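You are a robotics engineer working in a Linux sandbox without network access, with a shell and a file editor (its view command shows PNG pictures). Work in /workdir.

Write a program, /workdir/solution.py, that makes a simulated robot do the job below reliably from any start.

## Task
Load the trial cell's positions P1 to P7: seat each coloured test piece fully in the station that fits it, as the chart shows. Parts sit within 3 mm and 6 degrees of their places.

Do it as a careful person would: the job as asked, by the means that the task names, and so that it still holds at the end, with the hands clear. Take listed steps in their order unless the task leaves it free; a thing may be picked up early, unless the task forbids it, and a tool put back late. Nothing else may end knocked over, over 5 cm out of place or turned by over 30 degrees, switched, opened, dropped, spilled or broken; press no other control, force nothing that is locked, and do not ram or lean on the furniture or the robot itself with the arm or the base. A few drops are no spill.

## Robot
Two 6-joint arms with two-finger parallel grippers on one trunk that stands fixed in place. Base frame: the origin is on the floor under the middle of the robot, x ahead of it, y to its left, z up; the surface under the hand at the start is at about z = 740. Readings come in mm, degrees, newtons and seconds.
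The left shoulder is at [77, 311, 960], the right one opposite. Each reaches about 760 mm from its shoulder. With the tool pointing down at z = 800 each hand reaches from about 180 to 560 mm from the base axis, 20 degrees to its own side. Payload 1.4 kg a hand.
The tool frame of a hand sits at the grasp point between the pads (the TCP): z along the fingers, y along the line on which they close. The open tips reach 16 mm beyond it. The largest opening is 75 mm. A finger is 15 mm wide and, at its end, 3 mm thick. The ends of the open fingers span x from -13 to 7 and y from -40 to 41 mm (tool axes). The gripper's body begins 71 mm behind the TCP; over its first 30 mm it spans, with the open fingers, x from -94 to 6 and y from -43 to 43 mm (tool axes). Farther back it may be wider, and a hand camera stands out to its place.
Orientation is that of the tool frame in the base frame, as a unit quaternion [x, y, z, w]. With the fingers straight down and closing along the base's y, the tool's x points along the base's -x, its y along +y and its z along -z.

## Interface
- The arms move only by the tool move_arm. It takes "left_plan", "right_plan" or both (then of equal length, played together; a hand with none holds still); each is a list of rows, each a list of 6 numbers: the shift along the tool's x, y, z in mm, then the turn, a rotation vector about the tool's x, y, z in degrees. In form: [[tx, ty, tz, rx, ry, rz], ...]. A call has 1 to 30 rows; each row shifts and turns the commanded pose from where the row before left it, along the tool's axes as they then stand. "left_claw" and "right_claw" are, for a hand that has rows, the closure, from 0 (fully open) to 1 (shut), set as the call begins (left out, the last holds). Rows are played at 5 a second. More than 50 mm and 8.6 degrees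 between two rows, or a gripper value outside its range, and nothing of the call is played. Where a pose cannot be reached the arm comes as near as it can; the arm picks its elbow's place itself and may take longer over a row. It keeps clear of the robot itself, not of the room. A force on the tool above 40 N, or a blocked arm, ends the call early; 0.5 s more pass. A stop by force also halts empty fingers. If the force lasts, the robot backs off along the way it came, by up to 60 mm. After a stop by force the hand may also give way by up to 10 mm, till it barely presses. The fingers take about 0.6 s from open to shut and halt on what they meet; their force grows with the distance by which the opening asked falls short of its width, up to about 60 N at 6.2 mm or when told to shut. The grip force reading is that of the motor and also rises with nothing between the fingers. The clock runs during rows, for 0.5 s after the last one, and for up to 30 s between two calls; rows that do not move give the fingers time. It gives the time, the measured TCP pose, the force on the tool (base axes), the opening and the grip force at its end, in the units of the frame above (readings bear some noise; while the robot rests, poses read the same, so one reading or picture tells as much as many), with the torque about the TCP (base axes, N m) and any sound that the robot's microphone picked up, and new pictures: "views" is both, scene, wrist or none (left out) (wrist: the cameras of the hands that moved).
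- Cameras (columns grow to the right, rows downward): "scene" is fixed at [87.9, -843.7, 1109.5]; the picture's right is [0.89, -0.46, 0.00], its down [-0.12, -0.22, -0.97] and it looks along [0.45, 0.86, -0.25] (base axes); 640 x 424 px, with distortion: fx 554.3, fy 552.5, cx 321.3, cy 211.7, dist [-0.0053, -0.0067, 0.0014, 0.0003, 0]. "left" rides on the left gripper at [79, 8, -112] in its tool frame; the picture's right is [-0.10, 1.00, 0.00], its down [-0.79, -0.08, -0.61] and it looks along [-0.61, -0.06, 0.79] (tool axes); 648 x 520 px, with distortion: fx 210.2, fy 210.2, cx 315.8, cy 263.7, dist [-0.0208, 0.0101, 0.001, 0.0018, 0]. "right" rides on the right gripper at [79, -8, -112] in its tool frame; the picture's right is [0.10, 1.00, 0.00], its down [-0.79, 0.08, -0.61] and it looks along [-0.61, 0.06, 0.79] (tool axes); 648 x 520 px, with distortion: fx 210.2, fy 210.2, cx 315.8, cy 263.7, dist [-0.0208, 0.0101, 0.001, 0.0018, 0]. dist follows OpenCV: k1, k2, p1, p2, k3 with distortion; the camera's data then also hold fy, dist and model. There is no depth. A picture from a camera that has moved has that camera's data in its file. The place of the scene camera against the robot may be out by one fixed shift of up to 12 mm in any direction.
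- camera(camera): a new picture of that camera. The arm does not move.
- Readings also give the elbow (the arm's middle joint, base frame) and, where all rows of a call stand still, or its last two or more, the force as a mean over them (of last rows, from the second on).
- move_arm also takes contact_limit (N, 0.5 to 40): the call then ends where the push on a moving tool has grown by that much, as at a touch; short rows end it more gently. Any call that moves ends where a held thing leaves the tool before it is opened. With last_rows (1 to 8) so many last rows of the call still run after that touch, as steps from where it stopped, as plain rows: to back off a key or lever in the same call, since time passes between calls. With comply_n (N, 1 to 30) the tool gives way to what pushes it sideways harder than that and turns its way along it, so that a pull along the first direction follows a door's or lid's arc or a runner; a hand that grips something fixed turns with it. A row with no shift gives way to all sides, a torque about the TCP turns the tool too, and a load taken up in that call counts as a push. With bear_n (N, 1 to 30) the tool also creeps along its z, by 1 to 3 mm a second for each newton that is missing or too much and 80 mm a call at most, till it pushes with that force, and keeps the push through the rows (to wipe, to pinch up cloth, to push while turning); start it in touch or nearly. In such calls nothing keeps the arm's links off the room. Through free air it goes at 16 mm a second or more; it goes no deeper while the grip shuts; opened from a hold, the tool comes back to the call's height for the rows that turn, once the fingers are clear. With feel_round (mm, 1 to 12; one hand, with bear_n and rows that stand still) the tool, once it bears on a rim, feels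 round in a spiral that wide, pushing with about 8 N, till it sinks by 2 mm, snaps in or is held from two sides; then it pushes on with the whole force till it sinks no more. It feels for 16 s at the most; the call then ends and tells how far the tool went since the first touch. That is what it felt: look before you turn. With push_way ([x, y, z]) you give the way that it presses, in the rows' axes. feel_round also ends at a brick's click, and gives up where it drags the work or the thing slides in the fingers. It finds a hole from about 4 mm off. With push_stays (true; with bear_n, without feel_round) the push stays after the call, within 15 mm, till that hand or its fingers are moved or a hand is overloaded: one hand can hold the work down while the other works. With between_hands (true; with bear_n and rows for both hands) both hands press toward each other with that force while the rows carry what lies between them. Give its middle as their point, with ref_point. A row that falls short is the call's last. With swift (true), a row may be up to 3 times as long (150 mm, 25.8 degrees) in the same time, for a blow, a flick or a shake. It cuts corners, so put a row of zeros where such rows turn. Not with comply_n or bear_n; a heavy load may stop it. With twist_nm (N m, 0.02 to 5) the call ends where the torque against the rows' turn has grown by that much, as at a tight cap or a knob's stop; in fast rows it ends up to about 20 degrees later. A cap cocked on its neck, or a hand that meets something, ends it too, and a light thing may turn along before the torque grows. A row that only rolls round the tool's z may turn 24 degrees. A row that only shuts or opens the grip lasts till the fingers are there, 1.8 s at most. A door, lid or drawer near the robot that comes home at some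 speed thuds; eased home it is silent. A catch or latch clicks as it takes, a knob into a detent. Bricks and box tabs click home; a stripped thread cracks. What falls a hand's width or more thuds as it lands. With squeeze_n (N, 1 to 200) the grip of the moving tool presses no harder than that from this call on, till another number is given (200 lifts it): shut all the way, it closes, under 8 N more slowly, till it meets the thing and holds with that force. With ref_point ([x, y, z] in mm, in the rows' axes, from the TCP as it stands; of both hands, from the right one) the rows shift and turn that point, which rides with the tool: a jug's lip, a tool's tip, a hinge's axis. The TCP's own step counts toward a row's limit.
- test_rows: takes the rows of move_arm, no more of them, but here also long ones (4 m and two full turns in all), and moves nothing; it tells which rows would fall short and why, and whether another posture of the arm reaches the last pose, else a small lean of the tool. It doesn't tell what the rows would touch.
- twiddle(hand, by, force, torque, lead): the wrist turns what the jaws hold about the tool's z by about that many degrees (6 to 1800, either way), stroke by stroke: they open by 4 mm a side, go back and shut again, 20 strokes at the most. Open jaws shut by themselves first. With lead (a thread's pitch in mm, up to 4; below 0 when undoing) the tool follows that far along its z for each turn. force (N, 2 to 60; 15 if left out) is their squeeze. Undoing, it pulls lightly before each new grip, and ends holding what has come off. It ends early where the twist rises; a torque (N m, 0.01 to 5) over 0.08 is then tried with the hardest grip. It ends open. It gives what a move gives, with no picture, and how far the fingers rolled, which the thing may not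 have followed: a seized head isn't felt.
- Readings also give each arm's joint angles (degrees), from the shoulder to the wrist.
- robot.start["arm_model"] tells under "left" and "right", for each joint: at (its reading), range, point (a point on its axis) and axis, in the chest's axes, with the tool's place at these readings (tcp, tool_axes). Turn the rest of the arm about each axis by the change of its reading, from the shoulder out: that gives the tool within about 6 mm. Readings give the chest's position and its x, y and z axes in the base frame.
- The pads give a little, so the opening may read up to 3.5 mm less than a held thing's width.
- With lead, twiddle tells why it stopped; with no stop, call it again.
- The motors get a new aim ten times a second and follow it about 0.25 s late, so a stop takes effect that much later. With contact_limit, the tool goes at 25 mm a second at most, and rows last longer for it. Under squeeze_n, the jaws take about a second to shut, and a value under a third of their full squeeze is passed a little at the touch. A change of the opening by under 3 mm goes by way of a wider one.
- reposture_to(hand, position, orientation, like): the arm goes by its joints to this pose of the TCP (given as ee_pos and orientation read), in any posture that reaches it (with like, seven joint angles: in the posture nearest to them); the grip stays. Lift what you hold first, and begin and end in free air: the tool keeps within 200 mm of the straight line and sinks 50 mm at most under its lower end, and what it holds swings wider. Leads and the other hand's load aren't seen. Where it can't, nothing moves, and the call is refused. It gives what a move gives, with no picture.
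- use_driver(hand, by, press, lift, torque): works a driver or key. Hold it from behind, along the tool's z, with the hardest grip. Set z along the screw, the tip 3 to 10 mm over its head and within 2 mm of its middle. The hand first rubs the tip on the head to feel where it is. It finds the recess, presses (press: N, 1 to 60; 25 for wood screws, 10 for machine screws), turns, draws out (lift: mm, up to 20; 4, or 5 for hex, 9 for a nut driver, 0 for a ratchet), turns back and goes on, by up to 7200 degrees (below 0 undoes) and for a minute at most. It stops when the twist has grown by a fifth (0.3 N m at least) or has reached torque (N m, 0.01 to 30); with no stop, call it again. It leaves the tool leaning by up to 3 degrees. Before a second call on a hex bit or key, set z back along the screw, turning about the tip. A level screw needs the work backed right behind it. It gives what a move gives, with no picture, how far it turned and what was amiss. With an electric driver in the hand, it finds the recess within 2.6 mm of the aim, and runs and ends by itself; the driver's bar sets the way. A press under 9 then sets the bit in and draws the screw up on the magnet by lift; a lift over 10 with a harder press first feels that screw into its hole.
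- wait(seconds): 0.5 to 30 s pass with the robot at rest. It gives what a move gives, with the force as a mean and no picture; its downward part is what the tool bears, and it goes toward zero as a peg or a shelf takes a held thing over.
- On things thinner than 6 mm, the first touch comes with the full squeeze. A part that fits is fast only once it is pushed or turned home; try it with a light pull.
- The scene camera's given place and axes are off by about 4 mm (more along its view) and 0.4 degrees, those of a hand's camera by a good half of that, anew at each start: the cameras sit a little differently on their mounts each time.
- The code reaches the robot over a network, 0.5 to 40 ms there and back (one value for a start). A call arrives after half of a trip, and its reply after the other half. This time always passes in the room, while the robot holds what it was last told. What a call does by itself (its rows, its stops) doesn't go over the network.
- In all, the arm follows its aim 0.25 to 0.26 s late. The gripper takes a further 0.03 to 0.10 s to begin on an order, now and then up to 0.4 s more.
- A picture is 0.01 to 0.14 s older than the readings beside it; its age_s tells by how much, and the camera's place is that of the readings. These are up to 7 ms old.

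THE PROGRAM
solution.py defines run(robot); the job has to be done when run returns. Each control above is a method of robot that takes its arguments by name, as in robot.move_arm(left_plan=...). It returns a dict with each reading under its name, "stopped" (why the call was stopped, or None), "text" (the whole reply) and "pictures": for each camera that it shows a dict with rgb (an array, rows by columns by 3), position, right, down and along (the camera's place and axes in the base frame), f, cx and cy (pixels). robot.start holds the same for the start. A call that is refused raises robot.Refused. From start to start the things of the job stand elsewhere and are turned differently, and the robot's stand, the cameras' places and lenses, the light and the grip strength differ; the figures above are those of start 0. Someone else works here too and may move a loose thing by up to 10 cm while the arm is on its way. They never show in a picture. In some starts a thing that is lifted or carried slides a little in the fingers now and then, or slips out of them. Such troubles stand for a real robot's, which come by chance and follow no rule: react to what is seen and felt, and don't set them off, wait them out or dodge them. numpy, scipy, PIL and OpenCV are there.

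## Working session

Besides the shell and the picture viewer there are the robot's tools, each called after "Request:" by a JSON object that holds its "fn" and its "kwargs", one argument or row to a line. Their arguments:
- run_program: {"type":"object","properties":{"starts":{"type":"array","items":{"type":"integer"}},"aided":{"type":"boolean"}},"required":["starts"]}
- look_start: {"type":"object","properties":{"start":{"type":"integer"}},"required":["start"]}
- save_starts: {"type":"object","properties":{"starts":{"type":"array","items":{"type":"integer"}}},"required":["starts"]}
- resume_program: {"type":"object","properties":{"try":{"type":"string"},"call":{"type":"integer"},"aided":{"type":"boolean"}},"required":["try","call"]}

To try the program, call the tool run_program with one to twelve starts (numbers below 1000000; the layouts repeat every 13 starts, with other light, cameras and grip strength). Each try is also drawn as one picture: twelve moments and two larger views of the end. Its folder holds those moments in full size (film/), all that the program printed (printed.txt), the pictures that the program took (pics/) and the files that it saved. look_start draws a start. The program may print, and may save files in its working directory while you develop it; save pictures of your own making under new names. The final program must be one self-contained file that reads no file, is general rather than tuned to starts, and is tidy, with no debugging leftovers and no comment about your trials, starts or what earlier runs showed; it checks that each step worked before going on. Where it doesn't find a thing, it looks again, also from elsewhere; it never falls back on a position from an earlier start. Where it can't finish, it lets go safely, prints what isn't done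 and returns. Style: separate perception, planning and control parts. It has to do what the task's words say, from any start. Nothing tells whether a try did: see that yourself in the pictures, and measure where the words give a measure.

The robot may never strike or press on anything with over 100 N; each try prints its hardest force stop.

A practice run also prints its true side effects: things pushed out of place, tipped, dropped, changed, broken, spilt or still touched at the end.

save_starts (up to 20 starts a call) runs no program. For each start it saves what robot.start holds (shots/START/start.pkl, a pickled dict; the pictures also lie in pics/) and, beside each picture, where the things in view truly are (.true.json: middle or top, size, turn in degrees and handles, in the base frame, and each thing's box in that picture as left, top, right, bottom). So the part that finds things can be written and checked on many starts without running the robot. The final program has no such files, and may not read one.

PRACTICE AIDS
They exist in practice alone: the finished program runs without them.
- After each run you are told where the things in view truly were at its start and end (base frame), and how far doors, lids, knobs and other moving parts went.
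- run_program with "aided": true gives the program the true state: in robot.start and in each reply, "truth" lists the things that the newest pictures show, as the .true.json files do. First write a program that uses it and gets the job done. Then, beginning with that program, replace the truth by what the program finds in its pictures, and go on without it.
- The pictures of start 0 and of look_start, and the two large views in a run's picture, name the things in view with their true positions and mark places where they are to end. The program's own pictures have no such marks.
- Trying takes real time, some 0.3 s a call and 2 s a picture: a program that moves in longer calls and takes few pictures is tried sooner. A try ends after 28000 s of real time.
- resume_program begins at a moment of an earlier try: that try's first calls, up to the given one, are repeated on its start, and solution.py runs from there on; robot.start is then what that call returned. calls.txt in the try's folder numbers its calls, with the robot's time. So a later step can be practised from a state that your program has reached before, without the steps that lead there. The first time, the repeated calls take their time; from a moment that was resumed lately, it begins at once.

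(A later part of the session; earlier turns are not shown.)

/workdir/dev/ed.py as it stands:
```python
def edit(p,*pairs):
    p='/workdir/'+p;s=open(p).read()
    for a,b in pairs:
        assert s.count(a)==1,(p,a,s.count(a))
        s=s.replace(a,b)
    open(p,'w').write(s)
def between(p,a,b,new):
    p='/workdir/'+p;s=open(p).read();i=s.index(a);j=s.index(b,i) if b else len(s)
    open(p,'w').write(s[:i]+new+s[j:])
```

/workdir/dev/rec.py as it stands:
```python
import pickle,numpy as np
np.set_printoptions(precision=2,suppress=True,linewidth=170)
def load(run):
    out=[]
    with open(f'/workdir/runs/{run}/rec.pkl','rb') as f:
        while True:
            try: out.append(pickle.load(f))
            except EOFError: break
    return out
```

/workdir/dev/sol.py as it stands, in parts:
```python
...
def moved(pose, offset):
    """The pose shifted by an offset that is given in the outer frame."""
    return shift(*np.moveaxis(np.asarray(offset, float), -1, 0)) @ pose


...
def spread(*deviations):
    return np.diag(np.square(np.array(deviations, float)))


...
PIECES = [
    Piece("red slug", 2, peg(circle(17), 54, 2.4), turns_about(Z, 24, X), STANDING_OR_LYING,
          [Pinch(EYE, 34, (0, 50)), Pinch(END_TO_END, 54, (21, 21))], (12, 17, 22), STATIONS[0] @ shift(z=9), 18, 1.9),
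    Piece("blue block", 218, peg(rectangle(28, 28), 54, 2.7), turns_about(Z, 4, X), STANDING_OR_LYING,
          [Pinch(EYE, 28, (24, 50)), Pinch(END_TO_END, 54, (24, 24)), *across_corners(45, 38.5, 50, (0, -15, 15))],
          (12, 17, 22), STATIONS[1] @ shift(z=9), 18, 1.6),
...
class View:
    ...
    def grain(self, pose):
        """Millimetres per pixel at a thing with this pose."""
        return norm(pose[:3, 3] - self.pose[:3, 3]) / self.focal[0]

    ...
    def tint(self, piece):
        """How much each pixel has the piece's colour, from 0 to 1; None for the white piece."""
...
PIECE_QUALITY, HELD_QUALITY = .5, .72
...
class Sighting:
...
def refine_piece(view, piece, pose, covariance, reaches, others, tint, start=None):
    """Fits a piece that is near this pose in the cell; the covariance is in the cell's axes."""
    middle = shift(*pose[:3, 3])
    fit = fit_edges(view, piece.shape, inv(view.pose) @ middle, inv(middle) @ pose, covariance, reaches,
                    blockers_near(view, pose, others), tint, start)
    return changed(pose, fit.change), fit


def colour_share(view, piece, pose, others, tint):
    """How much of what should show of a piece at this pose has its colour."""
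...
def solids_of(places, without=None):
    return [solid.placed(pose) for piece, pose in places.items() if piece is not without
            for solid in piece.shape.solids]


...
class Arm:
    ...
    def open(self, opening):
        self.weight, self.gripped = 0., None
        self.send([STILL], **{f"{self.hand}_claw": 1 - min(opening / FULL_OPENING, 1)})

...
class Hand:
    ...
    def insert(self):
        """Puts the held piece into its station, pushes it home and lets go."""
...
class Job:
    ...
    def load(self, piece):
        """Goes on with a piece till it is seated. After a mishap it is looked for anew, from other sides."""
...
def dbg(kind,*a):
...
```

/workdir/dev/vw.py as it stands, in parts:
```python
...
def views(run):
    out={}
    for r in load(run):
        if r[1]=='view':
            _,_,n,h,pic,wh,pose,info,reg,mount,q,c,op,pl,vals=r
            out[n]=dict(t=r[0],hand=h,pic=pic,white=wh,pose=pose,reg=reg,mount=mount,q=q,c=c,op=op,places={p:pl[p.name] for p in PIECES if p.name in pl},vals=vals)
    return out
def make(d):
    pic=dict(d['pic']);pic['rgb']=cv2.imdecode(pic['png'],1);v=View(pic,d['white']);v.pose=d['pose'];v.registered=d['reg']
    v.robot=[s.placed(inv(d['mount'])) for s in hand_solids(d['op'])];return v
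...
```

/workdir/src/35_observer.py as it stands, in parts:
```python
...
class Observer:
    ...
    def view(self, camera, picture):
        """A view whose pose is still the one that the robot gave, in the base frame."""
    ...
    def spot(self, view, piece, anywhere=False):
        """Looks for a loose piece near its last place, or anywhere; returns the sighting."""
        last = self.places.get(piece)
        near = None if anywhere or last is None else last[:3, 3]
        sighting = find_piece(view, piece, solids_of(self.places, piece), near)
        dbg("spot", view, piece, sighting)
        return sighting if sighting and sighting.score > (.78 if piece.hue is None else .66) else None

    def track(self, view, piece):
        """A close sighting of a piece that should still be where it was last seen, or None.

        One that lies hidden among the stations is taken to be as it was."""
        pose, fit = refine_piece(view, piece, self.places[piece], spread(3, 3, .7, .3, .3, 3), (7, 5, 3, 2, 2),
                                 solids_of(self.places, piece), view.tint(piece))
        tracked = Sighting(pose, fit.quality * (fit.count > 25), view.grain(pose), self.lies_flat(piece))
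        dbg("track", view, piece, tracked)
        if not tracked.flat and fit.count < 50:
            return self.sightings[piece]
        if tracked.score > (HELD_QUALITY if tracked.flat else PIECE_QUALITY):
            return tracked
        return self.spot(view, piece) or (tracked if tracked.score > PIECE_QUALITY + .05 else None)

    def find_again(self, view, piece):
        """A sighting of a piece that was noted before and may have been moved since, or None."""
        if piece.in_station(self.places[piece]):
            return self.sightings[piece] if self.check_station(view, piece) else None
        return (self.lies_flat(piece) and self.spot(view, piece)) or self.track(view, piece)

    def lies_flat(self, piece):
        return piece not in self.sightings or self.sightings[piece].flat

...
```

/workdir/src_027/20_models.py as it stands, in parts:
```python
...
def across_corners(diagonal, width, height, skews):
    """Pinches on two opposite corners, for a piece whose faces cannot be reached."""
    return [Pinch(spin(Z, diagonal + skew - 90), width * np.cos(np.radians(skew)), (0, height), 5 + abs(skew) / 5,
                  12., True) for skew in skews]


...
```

View /workdir/v/g2.png

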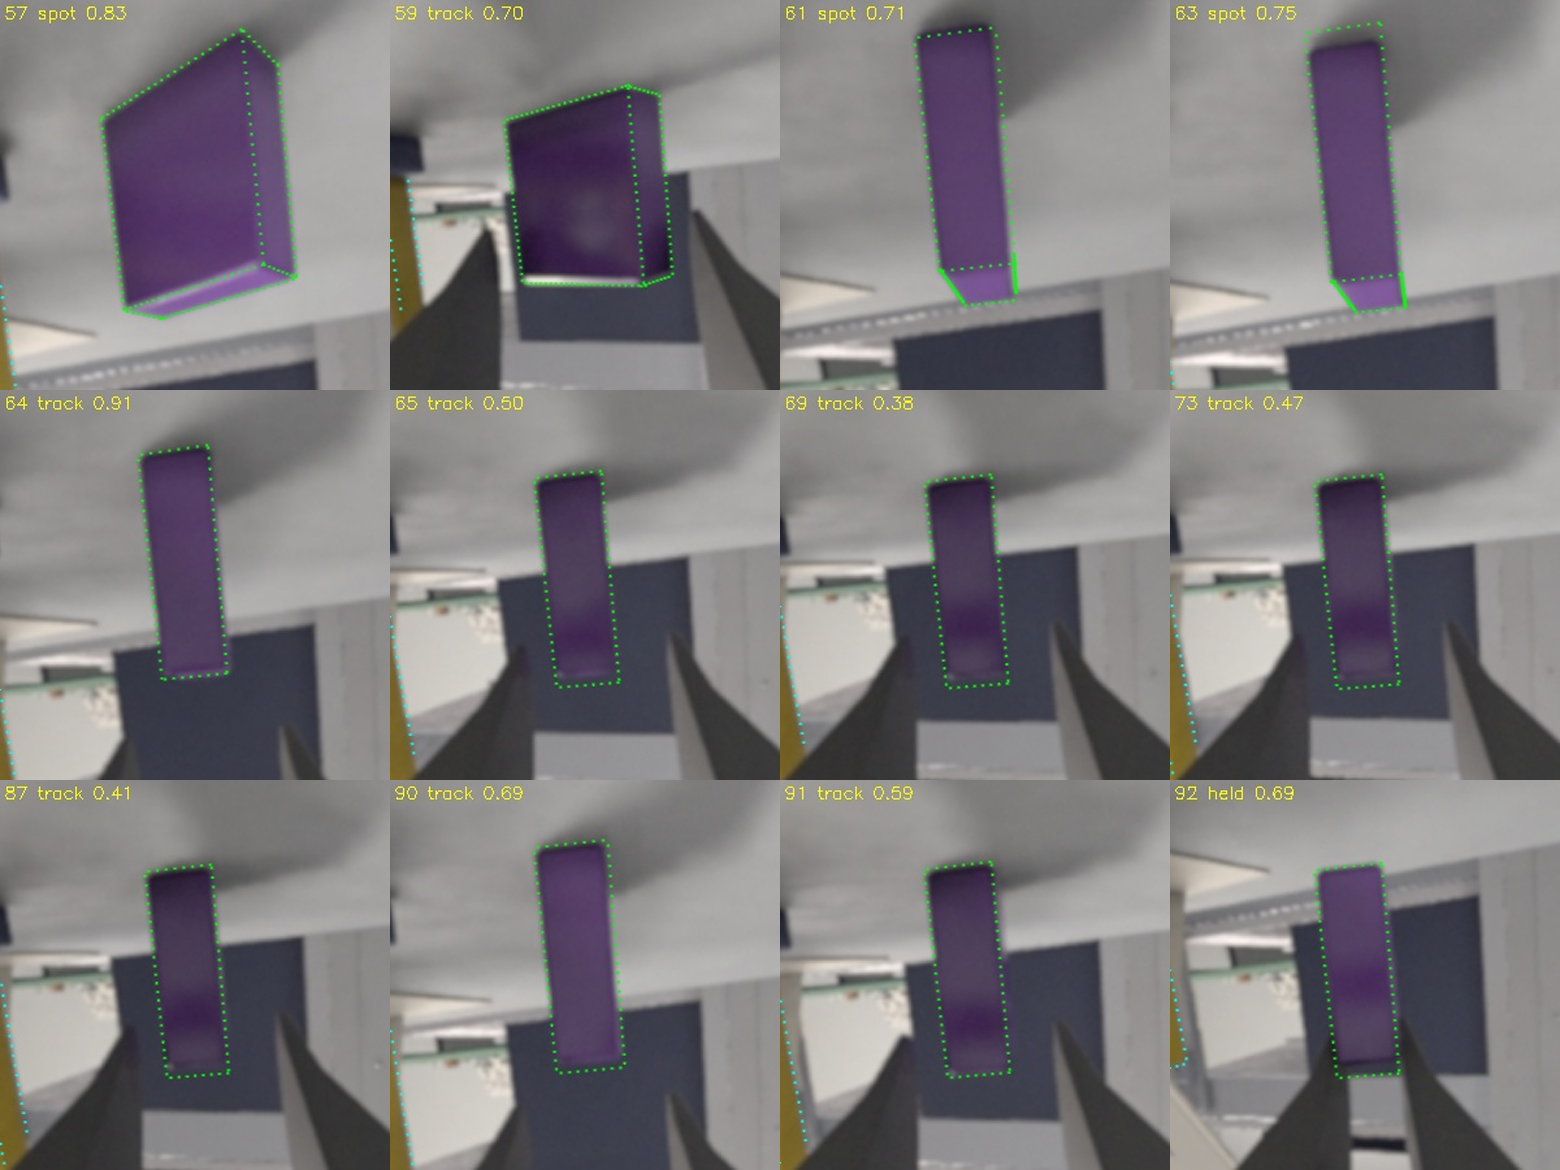

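View /workdir/v/g.png

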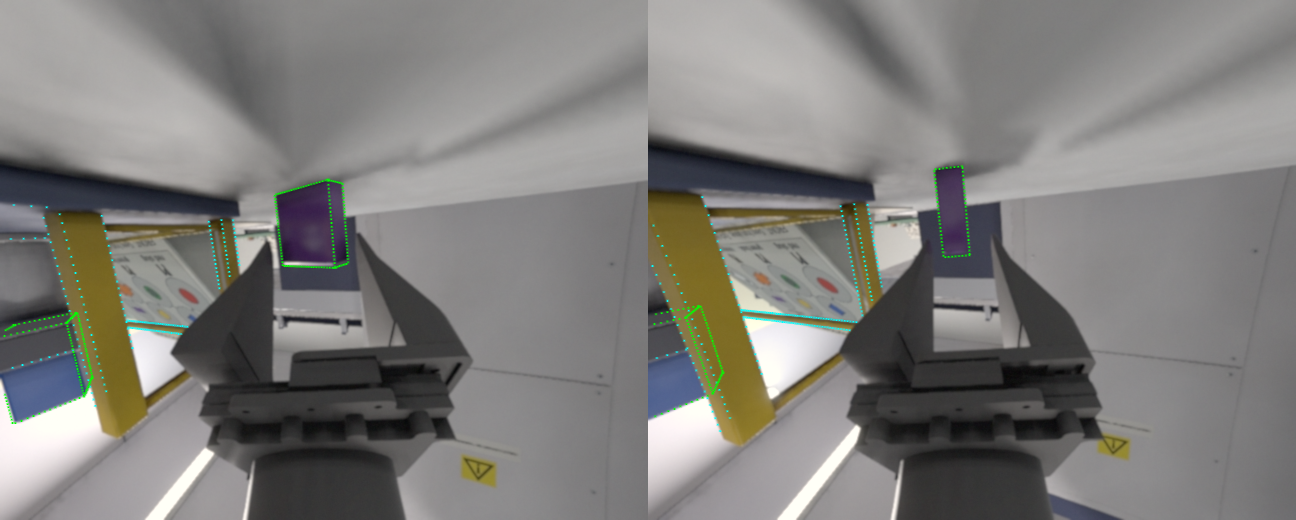

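```bash
cd /workdir && cat > dev/a44.py <<'E'
import sys,glob; sys.path.insert(0,'/workdir/dev')
from vw import *
P={p.name:p for p in PIECES}
for d in sorted(glob.glob('/workdir/runs/02[7-9]_start*')):
    run=d.split('/')[-1];R=load(run);low=[r for r in R if r[1]=='track' and r[5]<.62]
    if not low: continue
    V=views(run)
    for r in low:
        n,piece,pose,q=r[2],P[r[3]],r[4],r[5];v=make(V[n]);t=v.tint(piece)
        others=solids_of(V[n]['places'],piece)
        sh=lambda p: colour_share(v,piece,p,others,t) if t is not None else -1
        print(run,n,piece.name,f'q{q:.2f} share {sh(pose):.2f}  shifted',[round(float(sh(moved(pose,o))),2) for o in ([8,0,0],[-8,0,0],[0,8,0],[0,-8,0])])
E
OPENBLAS_NUM_THREADS=1 python3 dev/a44.py
```

```text
027_start53 30 green bush q0.00 share 0.00  shifted [0.0, 0.0, 0.0, 0.0]
027_start53 64 purple key q0.56 share 1.00  shifted [0.8, 0.8, 0.51, 0.62]
027_start54 75 purple key q0.60 share 0.58  shifted [0.28, 0.39, 0.36, 0.38]
027_start54 76 purple key q0.58 share 0.68  shifted [0.3, 0.47, 0.39, 0.42]
027_start54 84 purple key q0.62 share 0.99  shifted [0.95, 0.76, 0.81, 0.64]
027_start55 28 blue block q0.58 share 0.97  shifted [0.81, 0.78, 0.79, 0.81]
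027_start57 80 white link q0.58 share -1.00  shifted [-1.0, -1.0, -1.0, -1.0]
027_start59 45 yellow plug q0.59 share 1.00  shifted [1.0, 1.0, 0.67, 0.68]
028_start67 74 purple key q0.57 share 0.73  shifted [0.34, 0.5, 0.41, 0.47]
028_start68 27 blue block q0.15 share 0.00  shifted [0.0, 0.0, 0.0, 0.0]
028_start69 32 green bush q0.56 share 0.75  shifted [0.39, 0.5, 0.39, 0.8]
028_start72 44 yellow plug q0.61 share 1.00  shifted [1.0, 0.96, 0.68, 0.68]
028_start72 45 yellow plug q0.62 share 1.00  shifted [1.0, 1.0, 0.68, 0.68]
028_start74 12 red slug q0.60 share 0.99  shifted [0.83, 0.74, 0.74, 0.83]
029_start79 65 purple key q0.50 share 0.94  shifted [0.58, 0.85, 0.5, 0.62]
029_start79 69 purple key q0.38 share 0.90  shifted [0.59, 0.85, 0.49, 0.63]
029_start79 73 purple key q0.47 share 0.91  shifted [0.62, 0.81, 0.48, 0.62]
029_start79 77 purple key q0.41 share 0.90  shifted [0.6, 0.84, 0.49, 0.63]
029_start79 81 purple key q0.44 share 0.99  shifted [0.71, 0.83, 0.5, 0.63]
029_start79 87 purple key q0.41 share 0.93  shifted [0.62, 0.84, 0.49, 0.64]
029_start79 91 purple key q0.59 share 1.00  shifted [0.8, 0.82, 0.51, 0.63]
029_start80 68 purple key q0.61 share 0.83  shifted [0.41, 0.53, 0.44, 0.55]
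029_start81 103 white link q0.61 share -1.00  shifted [-1.0, -1.0, -1.0, -1.0]
```

```bash
cd /workdir && python3 - <<'E'
import sys; sys.path.insert(0,'dev')
from ed import *
between('src/35_observer.py','    def track(self, view, piece):','    def find_again(','''    def track(self, view, piece):
        """A close sighting of a piece that should still be where it was last seen, or None.

        One that lies hidden among the stations is taken to be as it was. Against a ground as dark as
        itself a piece shows few edges; its colour then vouches for it."""
        others, tint = solids_of(self.places, piece), view.tint(piece)
        pose, fit = refine_piece(view, piece, self.places[piece], spread(3, 3, .7, .3, .3, 3), (7, 5, 3, 2, 2),
                                 others, tint)
        tracked = Sighting(pose, fit.quality * (fit.count > 25), view.grain(pose), self.lies_flat(piece))
        dbg("track", view, piece, tracked)
        if not tracked.flat and fit.count < 50:
            return self.sightings[piece]
        if tracked.score > (HELD_QUALITY if tracked.flat else PIECE_QUALITY):
            return tracked
        vouched = tint is not None and colour_share(view, piece, pose, others, tint) > .75
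        return self.spot(view, piece) or (tracked if tracked.score > (.25 if vouched else .45) else None)

''')
edit('src/20_models.py',("5 + abs(skew) / 5,","5 + abs(skew) / 2,"))
E
python3 dev/build.py dev && python3 dev/lint.py; for r in 027 028 029; do python3 dev/sm.py $r | grep -E "w(3[5-9]|4[46]|30)\+12" | cut -c1-120; done
```

```text
2547 lines
 414 key l l60 w44+12 c23.4 RELAY h
 192 block l l60 w38+12 c7.5 hp G37.1 uu L-1 16 16 in(-0.5 0.6 16.5) uu L-0 16 16 in(0.2 -0.2 17.1) uu L-2 4 0 in(-1.3 1
 533 key r l65 w46+12 c16.9 hp G45.2 uu L-0 14 14 in(-0.4 -0.4 13.5) uuu L0 14 14 in(-0.8 -0.1 14.0) uuu L1 14 14 in(-0.
 412 key l l60 w46+12 c23.9 RELAY hp G44.9 uu L1 -0
 188 block l l60 w38+12 c7.5 
 215 block l l60 w38+12 c9.1 hp G37.3 uu L0 17 17 in(0.1 0.4 16.8) uuu L0 17 17 in(0.0 0.3 16.9) uu L-1 16 16 in(-1.0 1.
 845 key r l65 w46+12 c16.4 hp G44.9 uuu L-1 2 1 in(0.0 -0.6 0.8)  Ske.89(1.3)
 345 plug l l35 w30+12 c13.3 hp G28.8 uu L-1 7 0 in(0.2 -0.0 0.3)  Spl.80(0.5)
 401 key l l60 w44+12 c24.0 RELAY hp G15.3 
 185 block l l60 w38+12 c7.5 hp G37.2 uuu L-1 16 16 in(-0.3 0.5 16.3) uu L1 15 15 in(-0.6 0.8 16.0) uu L-0 7 -0 in(-0.9 
 527 key r l65 w46+12 c16.9 ~~hp G45.1 uu L0 13 13 in(-0.3 -0.6 13.4) uuu L1 13 14 in(-0.6 -0.4 13.7) uu L1 13 14 in(-0.
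 331 plug l l35 w30+12 c13.8 hp G29.0 u L-2 6 -0 in(-0.0 0.4 0.1)  Spl.79(0.4)
 410 plug l l35 w30+12 c13.9 h~p G29.1 uu L-1 9 0 in(0.4 0.4 0.1)  Spl.82(0.4)
```

```bash
cd /workdir && ls dev; grep -l "plan_transfer" dev/*.py; python3 - <<'E'
import json,glob,numpy as np
org={0:(562,0),1:(612,-50),2:(512,-100),3:(612,50),4:(327,-468),5:(512,0),6:(562,0),7:(512,-100),8:(562,-50),9:(512,-50),10:(512,0),11:(512,100),12:(512,50)}
for s in range(13):
    seen={}
    for f in glob.glob(f'shots/{s}/**/*.true.json',recursive=True):
        d=json.load(open(f));d=d if isinstance(d,list) else d.get('things',d)
        for t in d: seen[t['name']]=t.get('centre') or t.get('middle')
    a=np.radians(-45 if s==4 else 0);R=np.array([[np.cos(a),np.sin(a)],[-np.sin(a),np.cos(a)]])
    print(s,org[s],{k.split()[-1]:(R@(np.array(v[:2])-org[s])).round().astype(int).tolist() for k,v in seen.items() if v})
E
```

```text
__pycache__
a10.py
a13.py
a14.py
a15.py
a16.py
a17.py
a18.py
a19.py
a20.py
a21.py
a22.py
a23.py
a24.py
a25.py
a26.py
a27.py
a28.py
a29.py
a30.py
a31.py
a32.py
a33.py
a34.py
a35.py
a36.py
a37.py
a40.py
a41.py
a42.py
a43.py
a44.py
an1.py
an2.py
an3.py
ba.py
ba1.py
ba2.py
ba3.py
bp.py
build.py
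cal.py
cal2.py
cam.py
col.py
ed.py
exp1.py
exp2.py
exp_reach.py
explore.py
findfix.py
fing.py
fix.pkl
gr.py
grid.py
held.pkl
hooks.py
kin.py
kin0.py
lay.py
lint.py
look.py
mkheld.py
pc.py
pl.py
poses.pkl
poses1.pkl
poses2.pkl
poses3.pkl
rec.py
replay.py
rests0.pkl
rests1.pkl
settle.py
sh.py
sheet.py
slips.py
sm.py
sol.py
solution_backup.py
st_014_start5.pkl
st_014_start7.pkl
stiff.py
t1.py
t1_0.pkl
t1_17.pkl
t2.py
t3.py
t4.py
t_shaft.py
tl.py
trk.py
truth.py
vw.py
z.py
dev/a23.py
dev/a26.py
dev/a27.py
dev/a33.py
dev/a35.py
dev/sol.py
dev/solution_backup.py
dev/t2.py
0 (562, 0) {'slug': [23, 316], 'block': [12, -347], 'bush': [-1, -435], 'plug': [-180, 240], 'shaft': [-91, 339], 'key': [147, 290], 'link': [-127, -307]}
1 (612, -50) {'slug': [-55, 243], 'block': [113, -390], 'bush': [-189, -259], 'plug': [-160, 444], 'shaft': [-136, 278], 'key': [165, 279], 'link': [-124, -66]}
2 (512, -100) {'slug': [-87, 262], 'block': [-136, -129], 'bush': [-175, -398], 'plug': [-21, 407], 'shaft': [62, 380], 'key': [79, 270], 'link': [70, -440]}
3 (612, 50) {'slug': [-141, 35], 'block': [-29, -416], 'bush': [-139, -243], 'plug': [-95, 87], 'shaft': [-98, 212], 'key': [-199, 341], 'link': [-117, -72]}
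4 (327, -468) {'slug': [-200, 220], 'block': [-1, -319], 'bush': [124, -261], 'plug': [83, 381], 'shaft': [-83, 477], 'key': [-64, 391], 'link': [-138, -177]}
5 (512, 0) {'slug': [140, 311], 'block': [8, -314], 'bush': [-86, -277], 'plug': [-31, 404], 'shaft': [-54, 327], 'key': [35, 436], 'link': [-5, -455]}
6 (562, 0) {'slug': [-7, 353], 'block': [178, -330], 'bush': [-205, -285], 'plug': [-33, 247], 'shaft': [-184, 115], 'key': [46, 397], 'link': [19, -278]}
7 (512, -100) {'slug': [-26, 453], 'block': [-1, -292], 'bush': [154, -298], 'plug': [20, 305], 'shaft': [-115, 375], 'key': [139, 286], 'link': [-112, -111]}
8 (562, -50) {'slug': [-15, 254], 'block': [142, -299], 'bush': [-54, -444], 'plug': [-151, 237], 'shaft': [-86, 398], 'key': [17, 370], 'link': [-163, -232]}
9 (512, -50) {'slug': [-53, 253], 'block': [35, -343], 'bush': [-55, -326], 'plug': [98, 255], 'shaft': [-103, 37], 'key': [-62, 320], 'link': [112, -456]}
10 (512, 0) {'slug': [29, 295], 'block': [101, -246], 'bush': [5, -279], 'plug': [26, 359], 'shaft': [76, 446], 'key': [-107, 362], 'link': [-54, -385]}
11 (512, 100) {'slug': [-29, 290], 'block': [29, -423], 'bush': [-183, -405], 'plug': [-186, 197], 'shaft': [-109, 200], 'key': [-164, 50], 'link': [-156, -27]}
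12 (512, 50) {'slug': [-8, 243], 'block': [54, -374], 'bush': [20, -467], 'plug': [-163, 90], 'shaft': [-206, 329], 'key': [-100, 258], 'link': [-63, -263]}
```

Request:
{"fn": "run_program", "kwargs": {
  "starts": [88,89,90,91,92,93,94,95,96,97,105,118]
}}

```text
start 88: the program ran to its end; ended at 671 s after 368 calls; force stops 0; side effects: none; picture: runs/030_start88/film.png
truly, at the start (base frame, mm): round slug middle [541.0, 295.0, 767.0], turned -56.0 degrees; square block middle [613.0, -246.0, 767.0], turned -100.0 degrees; hollow bush middle [517.0, -279.0, 762.0], turned 48.0 degrees; hexagon plug middle [538.0, 359.0, 768.0], turned -118.0 degrees; short shaft middle [588.0, 446.0, 755.0], turned -121.0 degrees; flat key middle [405.0, 362.0, 764.0], turned -93.0 degrees; two-hole link middle [458.0, -385.0, 751.0], turned 71.0 degrees
truly, at the end (base frame, mm): round slug middle [512.0, 165.0, 787.0], turned -20.0 degrees; square block middle [608.0, 110.0, 837.0], turned -150.0 degrees; hollow bush middle [512.0, 55.0, 798.0], turned 93.0 degrees; hexagon plug middle [594.0, 0.0, 851.0], turned -148.0 degrees; short shaft middle [512.0, -55.0, 787.0], turned 110.0 degrees; flat key middle [608.0, -101.0, 823.0], turned -90.0 degrees; two-hole link middle [512.0, -165.0, 791.0], turned 50.0 degrees
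All seven pieces are seated.

start 89: the program ran to its end; ended at 670 s after 387 calls; force stops 0; side effects: none; picture: runs/030_start89/film.png
truly, at the start (base frame, mm): round slug middle [483.0, 390.0, 767.0], turned 81.0 degrees; square block middle [541.0, -323.0, 767.0], turned 163.0 degrees; hollow bush middle [329.0, -305.0, 762.0], turned -84.0 degrees; hexagon plug middle [326.0, 297.0, 768.0], turned -62.0 degrees; short shaft middle [403.0, 300.0, 755.0], turned -12.0 degrees; flat key middle [348.0, 150.0, 764.0], turned -8.0 degrees; two-hole link middle [356.0, 73.0, 751.0], turned 97.0 degrees
truly, at the end (base frame, mm): round slug middle [512.0, 265.0, 787.0], turned 72.0 degrees; square block middle [608.0, 210.0, 837.0], turned -150.0 degrees; hollow bush middle [512.0, 155.0, 798.0], turned -37.0 degrees; hexagon plug middle [594.0, 100.0, 851.0], turned -90.0 degrees; short shaft middle [511.0, 45.0, 787.0], turned -70.0 degrees; flat key middle [608.0, -1.0, 823.0], turned 90.0 degrees; two-hole link middle [513.0, -65.0, 791.0], turned 50.0 degrees
All seven pieces are seated.

start 90: the program ran to its end; ended at 671 s after 388 calls; force stops 0; side effects: none; picture: runs/030_start90/film.png
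truly, at the start (base frame, mm): round slug middle [504.0, 293.0, 767.0], turned 116.0 degrees; square block middle [566.0, -324.0, 767.0], turned 49.0 degrees; hollow bush middle [532.0, -417.0, 762.0], turned 34.0 degrees; hexagon plug middle [349.0, 140.0, 768.0], turned 175.0 degrees; short shaft middle [306.0, 379.0, 755.0], turned 69.0 degrees; flat key middle [412.0, 308.0, 764.0], turned 45.0 degrees; two-hole link middle [449.0, -213.0, 751.0], turned 86.0 degrees
truly, at the end (base frame, mm): round slug middle [511.0, 215.0, 787.0], turned 120.0 degrees; square block middle [608.0, 160.0, 837.0], turned 120.0 degrees; hollow bush middle [512.0, 105.0, 798.0], turned 98.0 degrees; hexagon plug middle [594.0, 50.0, 851.0], turned 148.0 degrees; short shaft middle [511.0, -4.0, 787.0], turned -70.0 degrees; flat key middle [608.0, -51.0, 823.0], turned 90.0 degrees; two-hole link middle [512.0, -115.0, 791.0], turned 49.0 degrees
the right arm was stopped: stopped in row 9 (right hand): the held thing left the tool; the commanded pose is now the measured one
the right hand has lost its piece
All seven pieces are seated.

start 91: the program ran to its end; ended at 630 s after 356 calls; force stops 0; side effects: none; picture: runs/030_start91/film.png
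truly, at the start (base frame, mm): round slug middle [585.0, 317.0, 767.0], turned -40.0 degrees; square block middle [574.0, -346.0, 767.0], turned -90.0 degrees; hollow bush middle [561.0, -435.0, 762.0], turned 65.0 degrees; hexagon plug middle [382.0, 240.0, 768.0], turned -179.0 degrees; short shaft middle [470.0, 339.0, 755.0], turned 146.0 degrees; flat key middle [709.0, 291.0, 764.0], turned -170.0 degrees; two-hole link middle [435.0, -307.0, 751.0], turned -2.0 degrees
truly, at the end (base frame, mm): round slug middle [562.0, 165.0, 787.0], turned -69.0 degrees; square block middle [658.0, 110.0, 837.0], turned -60.0 degrees; hollow bush middle [562.0, 55.0, 798.0], turned 112.0 degrees; hexagon plug middle [644.0, 0.0, 851.0], turned 148.0 degrees; short shaft middle [562.0, -56.0, 787.0], turned 110.0 degrees; flat key middle [658.0, -101.0, 823.0], turned 90.0 degrees; two-hole link middle [562.0, -165.0, 791.0], turned 50.0 degrees
All seven pieces are seated.

start 92: the program ran to its end; ended at 652 s after 363 calls; force stops 0; side effects: none; picture: runs/030_start92/film.png
truly, at the start (base frame, mm): round slug middle [557.0, 193.0, 767.0], turned 4.0 degrees; square block middle [725.0, -440.0, 767.0], turned 15.0 degrees; hollow bush middle [423.0, -309.0, 762.0], turned 12.0 degrees; hexagon plug middle [452.0, 394.0, 768.0], turned 165.0 degrees; short shaft middle [476.0, 228.0, 755.0], turned -179.0 degrees; flat key middle [777.0, 229.0, 764.0], turned -72.0 degrees; two-hole link middle [488.0, -116.0, 751.0], turned -76.0 degrees
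truly, at the end (base frame, mm): round slug middle [612.0, 115.0, 787.0], turned -4.0 degrees; square block middle [708.0, 60.0, 837.0], turned 30.0 degrees; hollow bush middle [612.0, 5.0, 798.0], turned 47.0 degrees; hexagon plug middle [694.0, -50.0, 851.0], turned 148.0 degrees; short shaft middle [612.0, -106.0, 787.0], turned 110.0 degrees; flat key middle [708.0, -151.0, 823.0], turned 90.0 degrees; two-hole link middle [612.0, -215.0, 791.0], turned -130.0 degrees
All seven pieces are seated.

start 93: the program ran to its end; ended at 755 s after 432 calls; force stops 0; side effects: none; picture: runs/030_start93/film.png
truly, at the start (base frame, mm): round slug middle [425.0, 162.0, 767.0], turned 18.0 degrees; square block middle [376.0, -229.0, 767.0], turned 96.0 degrees; hollow bush middle [337.0, -498.0, 762.0], turned 68.0 degrees; hexagon plug middle [491.0, 307.0, 768.0], turned -176.0 degrees; short shaft middle [574.0, 280.0, 755.0], turned 149.0 degrees; flat key middle [591.0, 170.0, 764.0], turned 132.0 degrees; two-hole link middle [582.0, -540.0, 751.0], turned -107.0 degrees
truly, at the end (base frame, mm): round slug middle [512.0, 65.0, 787.0], turned 16.0 degrees; square block middle [608.0, 10.0, 837.0], turned 120.0 degrees; hollow bush middle [512.0, -45.0, 798.0], turned 143.0 degrees; hexagon plug middle [594.0, -100.0, 851.0], turned 148.0 degrees; short shaft middle [512.0, -155.0, 787.0], turned 110.0 degrees; flat key middle [608.0, -201.0, 823.0], turned 90.0 degrees; two-hole link middle [512.0, -265.0, 791.0], turned -129.0 degrees
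All seven pieces are seated.

start 94: the program ran to its end; ended at 776 s after 473 calls; force stops 0; side effects: none; picture: runs/030_start94/film.png
truly, at the start (base frame, mm): round slug middle [471.0, 85.0, 767.0], turned 90.0 degrees; square block middle [583.0, -366.0, 767.0], turned 158.0 degrees; hollow bush middle [473.0, -193.0, 762.0], turned 55.0 degrees; hexagon plug middle [517.0, 137.0, 768.0], turned 90.0 degrees; short shaft middle [514.0, 262.0, 755.0], turned -141.0 degrees; flat key middle [413.0, 391.0, 764.0], turned -155.0 degrees; two-hole link middle [495.0, -22.0, 751.0], turned -155.0 degrees
truly, at the end (base frame, mm): round slug middle [612.0, 215.0, 787.0], turned 107.0 degrees; square block middle [708.0, 160.0, 837.0], turned -61.0 degrees; hollow bush middle [612.0, 105.0, 798.0], turned 77.0 degrees; hexagon plug middle [694.0, 50.0, 851.0], turned 90.0 degrees; short shaft middle [612.0, -6.0, 787.0], turned 110.0 degrees; flat key middle [708.0, -51.0, 823.0], turned 90.0 degrees; two-hole link middle [612.0, -116.0, 791.0], turned -130.0 degrees
All seven pieces are seated.

start 95: the program ran to its end; ended at 1598 s after 843 calls; force stops 0; side effects: none; picture: runs/030_start95/film.png
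truly, at the start (base frame, mm): round slug middle [341.0, -171.0, 767.0], turned 58.0 degrees; square block middle [101.0, -693.0, 767.0], turned -85.0 degrees; hollow bush middle [230.0, -740.0, 762.0], turned -95.0 degrees; hexagon plug middle [655.0, -257.0, 768.0], turned 131.0 degrees; short shaft middle [606.0, -72.0, 755.0], turned -110.0 degrees; flat key middle [558.0, -146.0, 764.0], turned -81.0 degrees; two-hole link middle [104.0, -496.0, 751.0], turned 83.0 degrees
truly, at the end (base frame, mm): round slug middle [443.0, -351.0, 787.0], turned 21.0 degrees; square block middle [472.0, -458.0, 837.0], turned -15.0 degrees; hollow bush middle [366.0, -429.0, 798.0], turned -40.0 degrees; hexagon plug middle [385.0, -526.0, 851.0], turned 103.0 degrees; short shaft middle [288.0, -507.0, 787.0], turned 65.0 degrees; flat key middle [323.0, -607.0, 823.0], turned -135.0 degrees; two-hole link middle [148.0, -413.0, 751.0], turned 82.0 degrees; position chart middle [541.0, -716.0, 873.0], turned -142.0 degrees
the right hand has lost its piece
the right arm was stopped: stopped in row 9 (right hand): the held thing left the tool; the commanded pose is now the measured one
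the white link is not where it was
the white link is nowhere to be seen
the white link is nowhere to be seen
the white link is nowhere to be seen
the white link is nowhere to be seen
the white link is nowhere to be seen
the white link is nowhere to be seen
Not done: not seated are white link.

start 96: the program ran to its end; ended at 609 s after 337 calls; force stops 0; side effects: none; picture: runs/030_start96/film.png
truly, at the start (base frame, mm): round slug middle [652.0, 311.0, 767.0], turned -98.0 degrees; square block middle [520.0, -314.0, 767.0], turned -32.0 degrees; hollow bush middle [426.0, -277.0, 762.0], turned -148.0 degrees; hexagon plug middle [481.0, 404.0, 768.0], turned 7.0 degrees; short shaft middle [458.0, 327.0, 755.0], turned 96.0 degrees; flat key middle [547.0, 436.0, 764.0], turned 105.0 degrees; two-hole link middle [507.0, -455.0, 751.0], turned -72.0 degrees
truly, at the end (base frame, mm): round slug middle [513.0, 165.0, 787.0], turned -114.0 degrees; square block middle [608.0, 110.0, 837.0], turned -60.0 degrees; hollow bush middle [512.0, 55.0, 798.0], turned -101.0 degrees; hexagon plug middle [594.0, 0.0, 851.0], turned -32.0 degrees; short shaft middle [512.0, -56.0, 787.0], turned 110.0 degrees; flat key middle [608.0, -101.0, 823.0], turned 90.0 degrees; two-hole link middle [512.0, -165.0, 791.0], turned 50.0 degrees
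All seven pieces are seated.

start 97: the program ran to its end; ended at 715 s after 404 calls; force stops 0; side effects: none; picture: runs/030_start97/film.png
truly, at the start (base frame, mm): round slug middle [555.0, 353.0, 767.0], turned 170.0 degrees; square block middle [740.0, -330.0, 767.0], turned -135.0 degrees; hollow bush middle [357.0, -285.0, 762.0], turned -137.0 degrees; hexagon plug middle [529.0, 247.0, 768.0], turned -148.0 degrees; short shaft middle [378.0, 115.0, 755.0], turned -68.0 degrees; flat key middle [608.0, 397.0, 764.0], turned -77.0 degrees; two-hole link middle [581.0, -278.0, 751.0], turned 18.0 degrees
truly, at the end (base frame, mm): round slug middle [562.0, 165.0, 787.0], turned 144.0 degrees; square block middle [658.0, 110.0, 837.0], turned -150.0 degrees; hollow bush middle [562.0, 55.0, 798.0], turned -139.0 degrees; hexagon plug middle [644.0, 0.0, 851.0], turned -148.0 degrees; short shaft middle [562.0, -56.0, 787.0], turned -70.0 degrees; flat key middle [658.0, -101.0, 823.0], turned 90.0 degrees; two-hole link middle [562.0, -165.0, 791.0], turned 50.0 degrees
All seven pieces are seated.

start 105: the program ran to its end; ended at 712 s after 432 calls; force stops 0; side effects: none; picture: runs/030_start105/film.png
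truly, at the start (base frame, mm): round slug middle [557.0, 193.0, 767.0], turned 4.0 degrees; square block middle [725.0, -440.0, 767.0], turned 15.0 degrees; hollow bush middle [423.0, -309.0, 762.0], turned 12.0 degrees; hexagon plug middle [452.0, 394.0, 768.0], turned 165.0 degrees; short shaft middle [476.0, 228.0, 755.0], turned -179.0 degrees; flat key middle [777.0, 229.0, 764.0], turned -72.0 degrees; two-hole link middle [488.0, -116.0, 751.0], turned -76.0 degrees
truly, at the end (base frame, mm): round slug middle [611.0, 115.0, 787.0], turned 5.0 degrees; square block middle [708.0, 60.0, 837.0], turned 30.0 degrees; hollow bush middle [612.0, 5.0, 798.0], turned 44.0 degrees; hexagon plug middle [694.0, -50.0, 851.0], turned 148.0 degrees; short shaft middle [611.0, -106.0, 787.0], turned 110.0 degrees; flat key middle [708.0, -151.0, 823.0], turned -89.0 degrees; two-hole link middle [612.0, -215.0, 791.0], turned -130.0 degrees
All seven pieces are seated.

start 118: the program ran to its end; ended at 701 s after 407 calls; force stops 0; side effects: none; picture: runs/030_start118/film.png
truly, at the start (base frame, mm): round slug middle [557.0, 193.0, 767.0], turned 4.0 degrees; square block middle [725.0, -440.0, 767.0], turned 15.0 degrees; hollow bush middle [423.0, -309.0, 762.0], turned 12.0 degrees; hexagon plug middle [452.0, 394.0, 768.0], turned 165.0 degrees; short shaft middle [476.0, 228.0, 755.0], turned -179.0 degrees; flat key middle [777.0, 229.0, 764.0], turned -72.0 degrees; two-hole link middle [488.0, -116.0, 751.0], turned -76.0 degrees
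truly, at the end (base frame, mm): round slug middle [612.0, 115.0, 787.0], turned 5.0 degrees; square block middle [708.0, 60.0, 837.0], turned 30.0 degrees; hollow bush middle [612.0, 5.0, 798.0], turned 40.0 degrees; hexagon plug middle [694.0, -50.0, 851.0], turned 148.0 degrees; short shaft middle [613.0, -105.0, 787.0], turned 110.0 degrees; flat key middle [708.0, -151.0, 823.0], turned 90.0 degrees; two-hole link middle [612.0, -215.0, 791.0], turned -130.0 degrees
All seven pieces are seated.
```

```bash
cd /workdir; awk '/PLAN white/{f=1} f{print}' runs/030_start95/log.txt | cut -c1-150 | head -90
```

```text
 553.1 PLAN white link right lean 30 w24+24 c4.1 [-137.3 -178.    12.8] -> None
 559.5 v75 r q0.89 n809 [-0.4 -0.9 -1.8  0.2 -0.1  0.1] 
 559.5   track white link 0.00 [-137.4 -177.8   -1.6    0.1   -0.   127.8] 
 559.5 MISHAP the white link is not where it was
 570.0 v76 r q0.92 n1091 [-0.4 -1.1 -1.5  0.1 -0.1  0.1] 
 570.0   STATION white link q0.00 g1.3 [ 0. -0.  0.  0.  0. -0.] 
 570.0 NOTE glimpses white link [[15.0, -276.0]]
 576.9 v77 r q0.89 n1468 [-0.6  0.5 -0.4  0.1 -0.  -0.1] 
 576.9   STATION white link q0.00 g1.1 [ 0. -0.  0.  0.  0. -0.] 
 583.9 v78 r q0.88 n1092 [-0.6 -0.4 -0.6  0.2  0.2  0.2] 
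 583.9   STATION white link q0.00 g1.3 [ 0. -0.  0.  0.  0. -0.] 
 592.8 v79 r q0.83 n774 [-0.3 -0.3  0.3 -0.1 -0.   0.1] 
 592.8   STATION white link q0.00 g0.9 [ 0. -0.  0.  0.  0. -0.] 
 592.8   STATION white link q0.00 g3.4 [ 0. -0.  0.  0.  0. -0.] 
 603.1 v80 r q0.85 n1085 [ 0.4 -0.8 -1.2 -0.1 -0.1 -0. ] 
 603.1   STATION white link q0.00 g1.7 [ 0. -0.  0.  0.  0. -0.] 
 610.8 v81 r q0.91 n1047 [-0.6 -0.5 -0.8  0.1  0.   0.2] 
 610.8   STATION white link q0.00 g1.3 [ 0. -0.  0.  0.  0. -0.] 
 610.8 NOTE glimpses white link [[24.0, -257.0], [-54.0, -339.0]]
 617.4 v82 r q0.88 n967 [-0.4  0.3 -0.5  0.2  0.   0. ] 
 617.4   STATION white link q0.00 g1.3 [ 0. -0.  0.  0.  0. -0.] 
 624.7 v83 r q0.89 n784 [-0.9 -0.4 -1.8  0.1  0.1 -0. ] 
 624.7   STATION white link q0.00 g1.6 [ 0. -0.  0.  0.  0. -0.] 
 633.9 v84 r q0.70 n154 [ 0.8 -0.3  0.5  0.  -0.  -0. ] 
 633.9   STATION white link q0.00 g0.9 [ 0. -0.  0.  0.  0. -0.] 
 633.9 NOTE located white link 0.12 [  61.9 -322.9  108.5] [-0.3  0.9 -0.4] 3 
 644.6 v85 r q0.89 n1877 [-0.2  0.1  0.2 -0.   0.   0. ] 
 644.6   STATION white link q0.00 g1.2 [ 0. -0.  0.  0.  0. -0.] 
 651.5 v86 r q0.90 n1504 [-0.1 -0.8 -0.4  0.   0.   0.2] 
 651.5   STATION white link q0.00 g1.9 [ 0. -0.  0.  0.  0. -0.] 
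 658.2 v87 r q0.91 n720 [ 0.1  0.1  0.2 -0.  -0.   0. ] 
 658.2   STATION white link q0.00 g1.6 [ 0. -0.  0.  0.  0. -0.] 
 664.1 v88 r q0.93 n260 [ 0.4  0.4  0.1 -0.1 -0.1  0. ] 
 664.1   STATION white link q0.00 g1.7 [ 0. -0.  0.  0.  0. -0.] 
 671.7 v89 r q0.87 n2022 [-0.5 -0.2 -0.7 -0.1  0.   0.1] 
 671.7   STATION white link q0.00 g1.4 [ 0. -0.  0.  0.  0. -0.] 
 677.5 v90 r q0.89 n1435 [-0.6 -0.8 -1.4  0.1 -0.   0.1] 
 677.5   STATION white link q0.00 g1.8 [ 0. -0.  0.  0.  0. -0.] 
 688.5 v91 r q0.00 n0 [0. 0. 0. 0. 0. 0.] UNREG
 688.5   STATION white link q0.00 g2.2 [ 0. -0.  0.  0.  0. -0.] 
 702.1 v92 l q0.85 n725 [-2.   0.9  0.6 -0.3 -0.1  0.1] 
 702.1   STATION white link q0.00 g3.3 [ 0. -0.  0.  0.  0. -0.] 
 716.1 v93 r q0.89 n456 [-2.3 -0.2 -0.3 -0.1  0.3 -0.1] 
 716.1   STATION white link q0.00 g1.8 [ 0. -0.  0.  0.  0. -0.] 
 722.5 v94 r q0.88 n393 [-0.9  0.3 -0.2 -0.1  0.1 -0.1] 
 722.5   STATION white link q0.00 g2.1 [ 0. -0.  0.  0.  0. -0.] 
 722.5 MISHAP the white link is nowhere to be seen
 730.9 v95 r q0.89 n1045 [ 0.3 -0.7 -1.   0.1  0.1 -0. ] 
 730.9   STATION white link q0.00 g1.2 [ 0. -0.  0.  0.  0. -0.] 
 730.9 NOTE glimpses white link [[-15.0, -266.0], [-110.0, -350.0]]
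 737.3 v96 r q0.85 n670 [ 0.5 -0.3  0.4 -0.1  0.1  0.1] 
 737.3   STATION white link q0.00 g1.0 [ 0. -0.  0.  0.  0. -0.] 
 745.7 v97 r q0.85 n1480 [ 0.   0.2 -0.4  0.   0.  -0. ] 
 745.7   STATION white link q0.00 g1.2 [ 0. -0.  0.  0.  0. -0.] 
 755.4 v98 r q0.83 n446 [-0.  -1.4 -0.6 -0.3  0.3  0. ] 
 755.4   STATION white link q0.00 g0.9 [ 0. -0.  0.  0.  0. -0.] 
 755.4 NOTE located white link 0.30 [  12.9 -398.5  109.1] [-0.5 -0.1 -0.9] 3 
 764.5 v99 r q0.99 n96 [ 0.4 -0.1  0.8 -0.2  0.  -0.1] 
 764.5   STATION white link q0.00 g1.2 [ 0. -0.  0.  0.  0. -0.] 
 772.0 v100 r q0.85 n992 [-0.5  0.3 -0.6  0.   0.   0.1] 
 772.0   STATION white link q0.00 g1.5 [ 0. -0.  0.  0.  0. -0.] 
 781.3 v101 r q0.00 n0 [0. 0. 0. 0. 0. 0.] UNREG
 781.3   STATION white link q0.00 g0.8 [ 0. -0.  0.  0.  0. -0.] 
 781.3   STATION white link q0.00 g3.4 [ 0. -0.  0.  0.  0. -0.] 
 791.7 v102 r q0.92 n1065 [ 0.2 -0.4 -1.   0.1 -0.1  0. ] 
 791.7   STATION white link q0.00 g1.3 [ 0. -0.  0.  0.  0. -0.] 
 791.7 NOTE glimpses white link [[11.0, -279.0]]
 800.6 v103 r q0.88 n937 [ 0.3 -0.5 -0.5 -0.2  0.2 -0.1] 
 800.6   STATION white link q0.00 g1.5 [ 0. -0.  0.  0.  0. -0.] 
 807.7 v104 r q0.89 n2012 [-0.2 -0.   0.2 -0.1  0.1  0.1] 
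 807.7   STATION white link q0.00 g1.6 [ 0. -0.  0.  0.  0. -0.] 
 814.7 v105 r q0.88 n1516 [-0.  -0.7 -0.4  0.   0.  -0. ] 
 814.7   STATION white link q0.00 g2.0 [ 0. -0.  0.  0.  0. -0.] 
 821.9 v106 r q0.84 n1297 [-0.1 -0.7 -0.1 -0.1  0.1  0. ] 
 821.9   STATION white link q0.00 g2.2 [ 0. -0.  0.  0.  0. -0.] 
 828.1 v107 r q0.90 n1207 [-0.2 -1.   0.2 -0.3 -0.  -0. ] 
 828.1   STATION white link q0.00 g2.3 [ 0. -0.  0.  0.  0. -0.] 
 836.1 v108 r q0.87 n928 [ 0.3 -0.3  0.4 -0.2  0.1 -0. ] 
 836.1   STATION white link q0.00 g1.2 [ 0. -0.  0.  0.  0. -0.] 
 842.7 v109 r q0.87 n711 [-0.1 -0.1 -0.5 -0.1  0.   0.1] 
 842.7   STATION white link q0.00 g1.6 [ 0. -0.  0.  0.  0. -0.] 
 854.8 v110 r q1.00 n18 [-0.1 -0.1 -0.1  0.  -0.   0. ] UNREG
 854.8   STATION white link q0.00 g2.6 [ 0. -0.  0.  0.  0. -0.] 
 868.7 v111 l q0.87 n1713 [-1.9 -0.3  0.8 -0.3 -0.   0.1] 
 868.7   STATION white link q0.00 g3.8 [ 0. -0.  0.  0.  0. -0.] 
 882.6 v112 r q0.00 n0 [0. 0. 0. 0. 0. 0.] UNREG
 882.6   STATION white link q0.00 g1.3 [ 0. -0.  0.  0.  0. -0.] 
 888.5 v113 r q0.00 n0 [0. 0. 0. 0. 0. 0.] UNREG
 888.5   STATION white link q0.00 g1.4 [ 0. -0.  0.  0.  0. -0.] 
 888.5 MISHAP the white link is nowhere to be seen
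```

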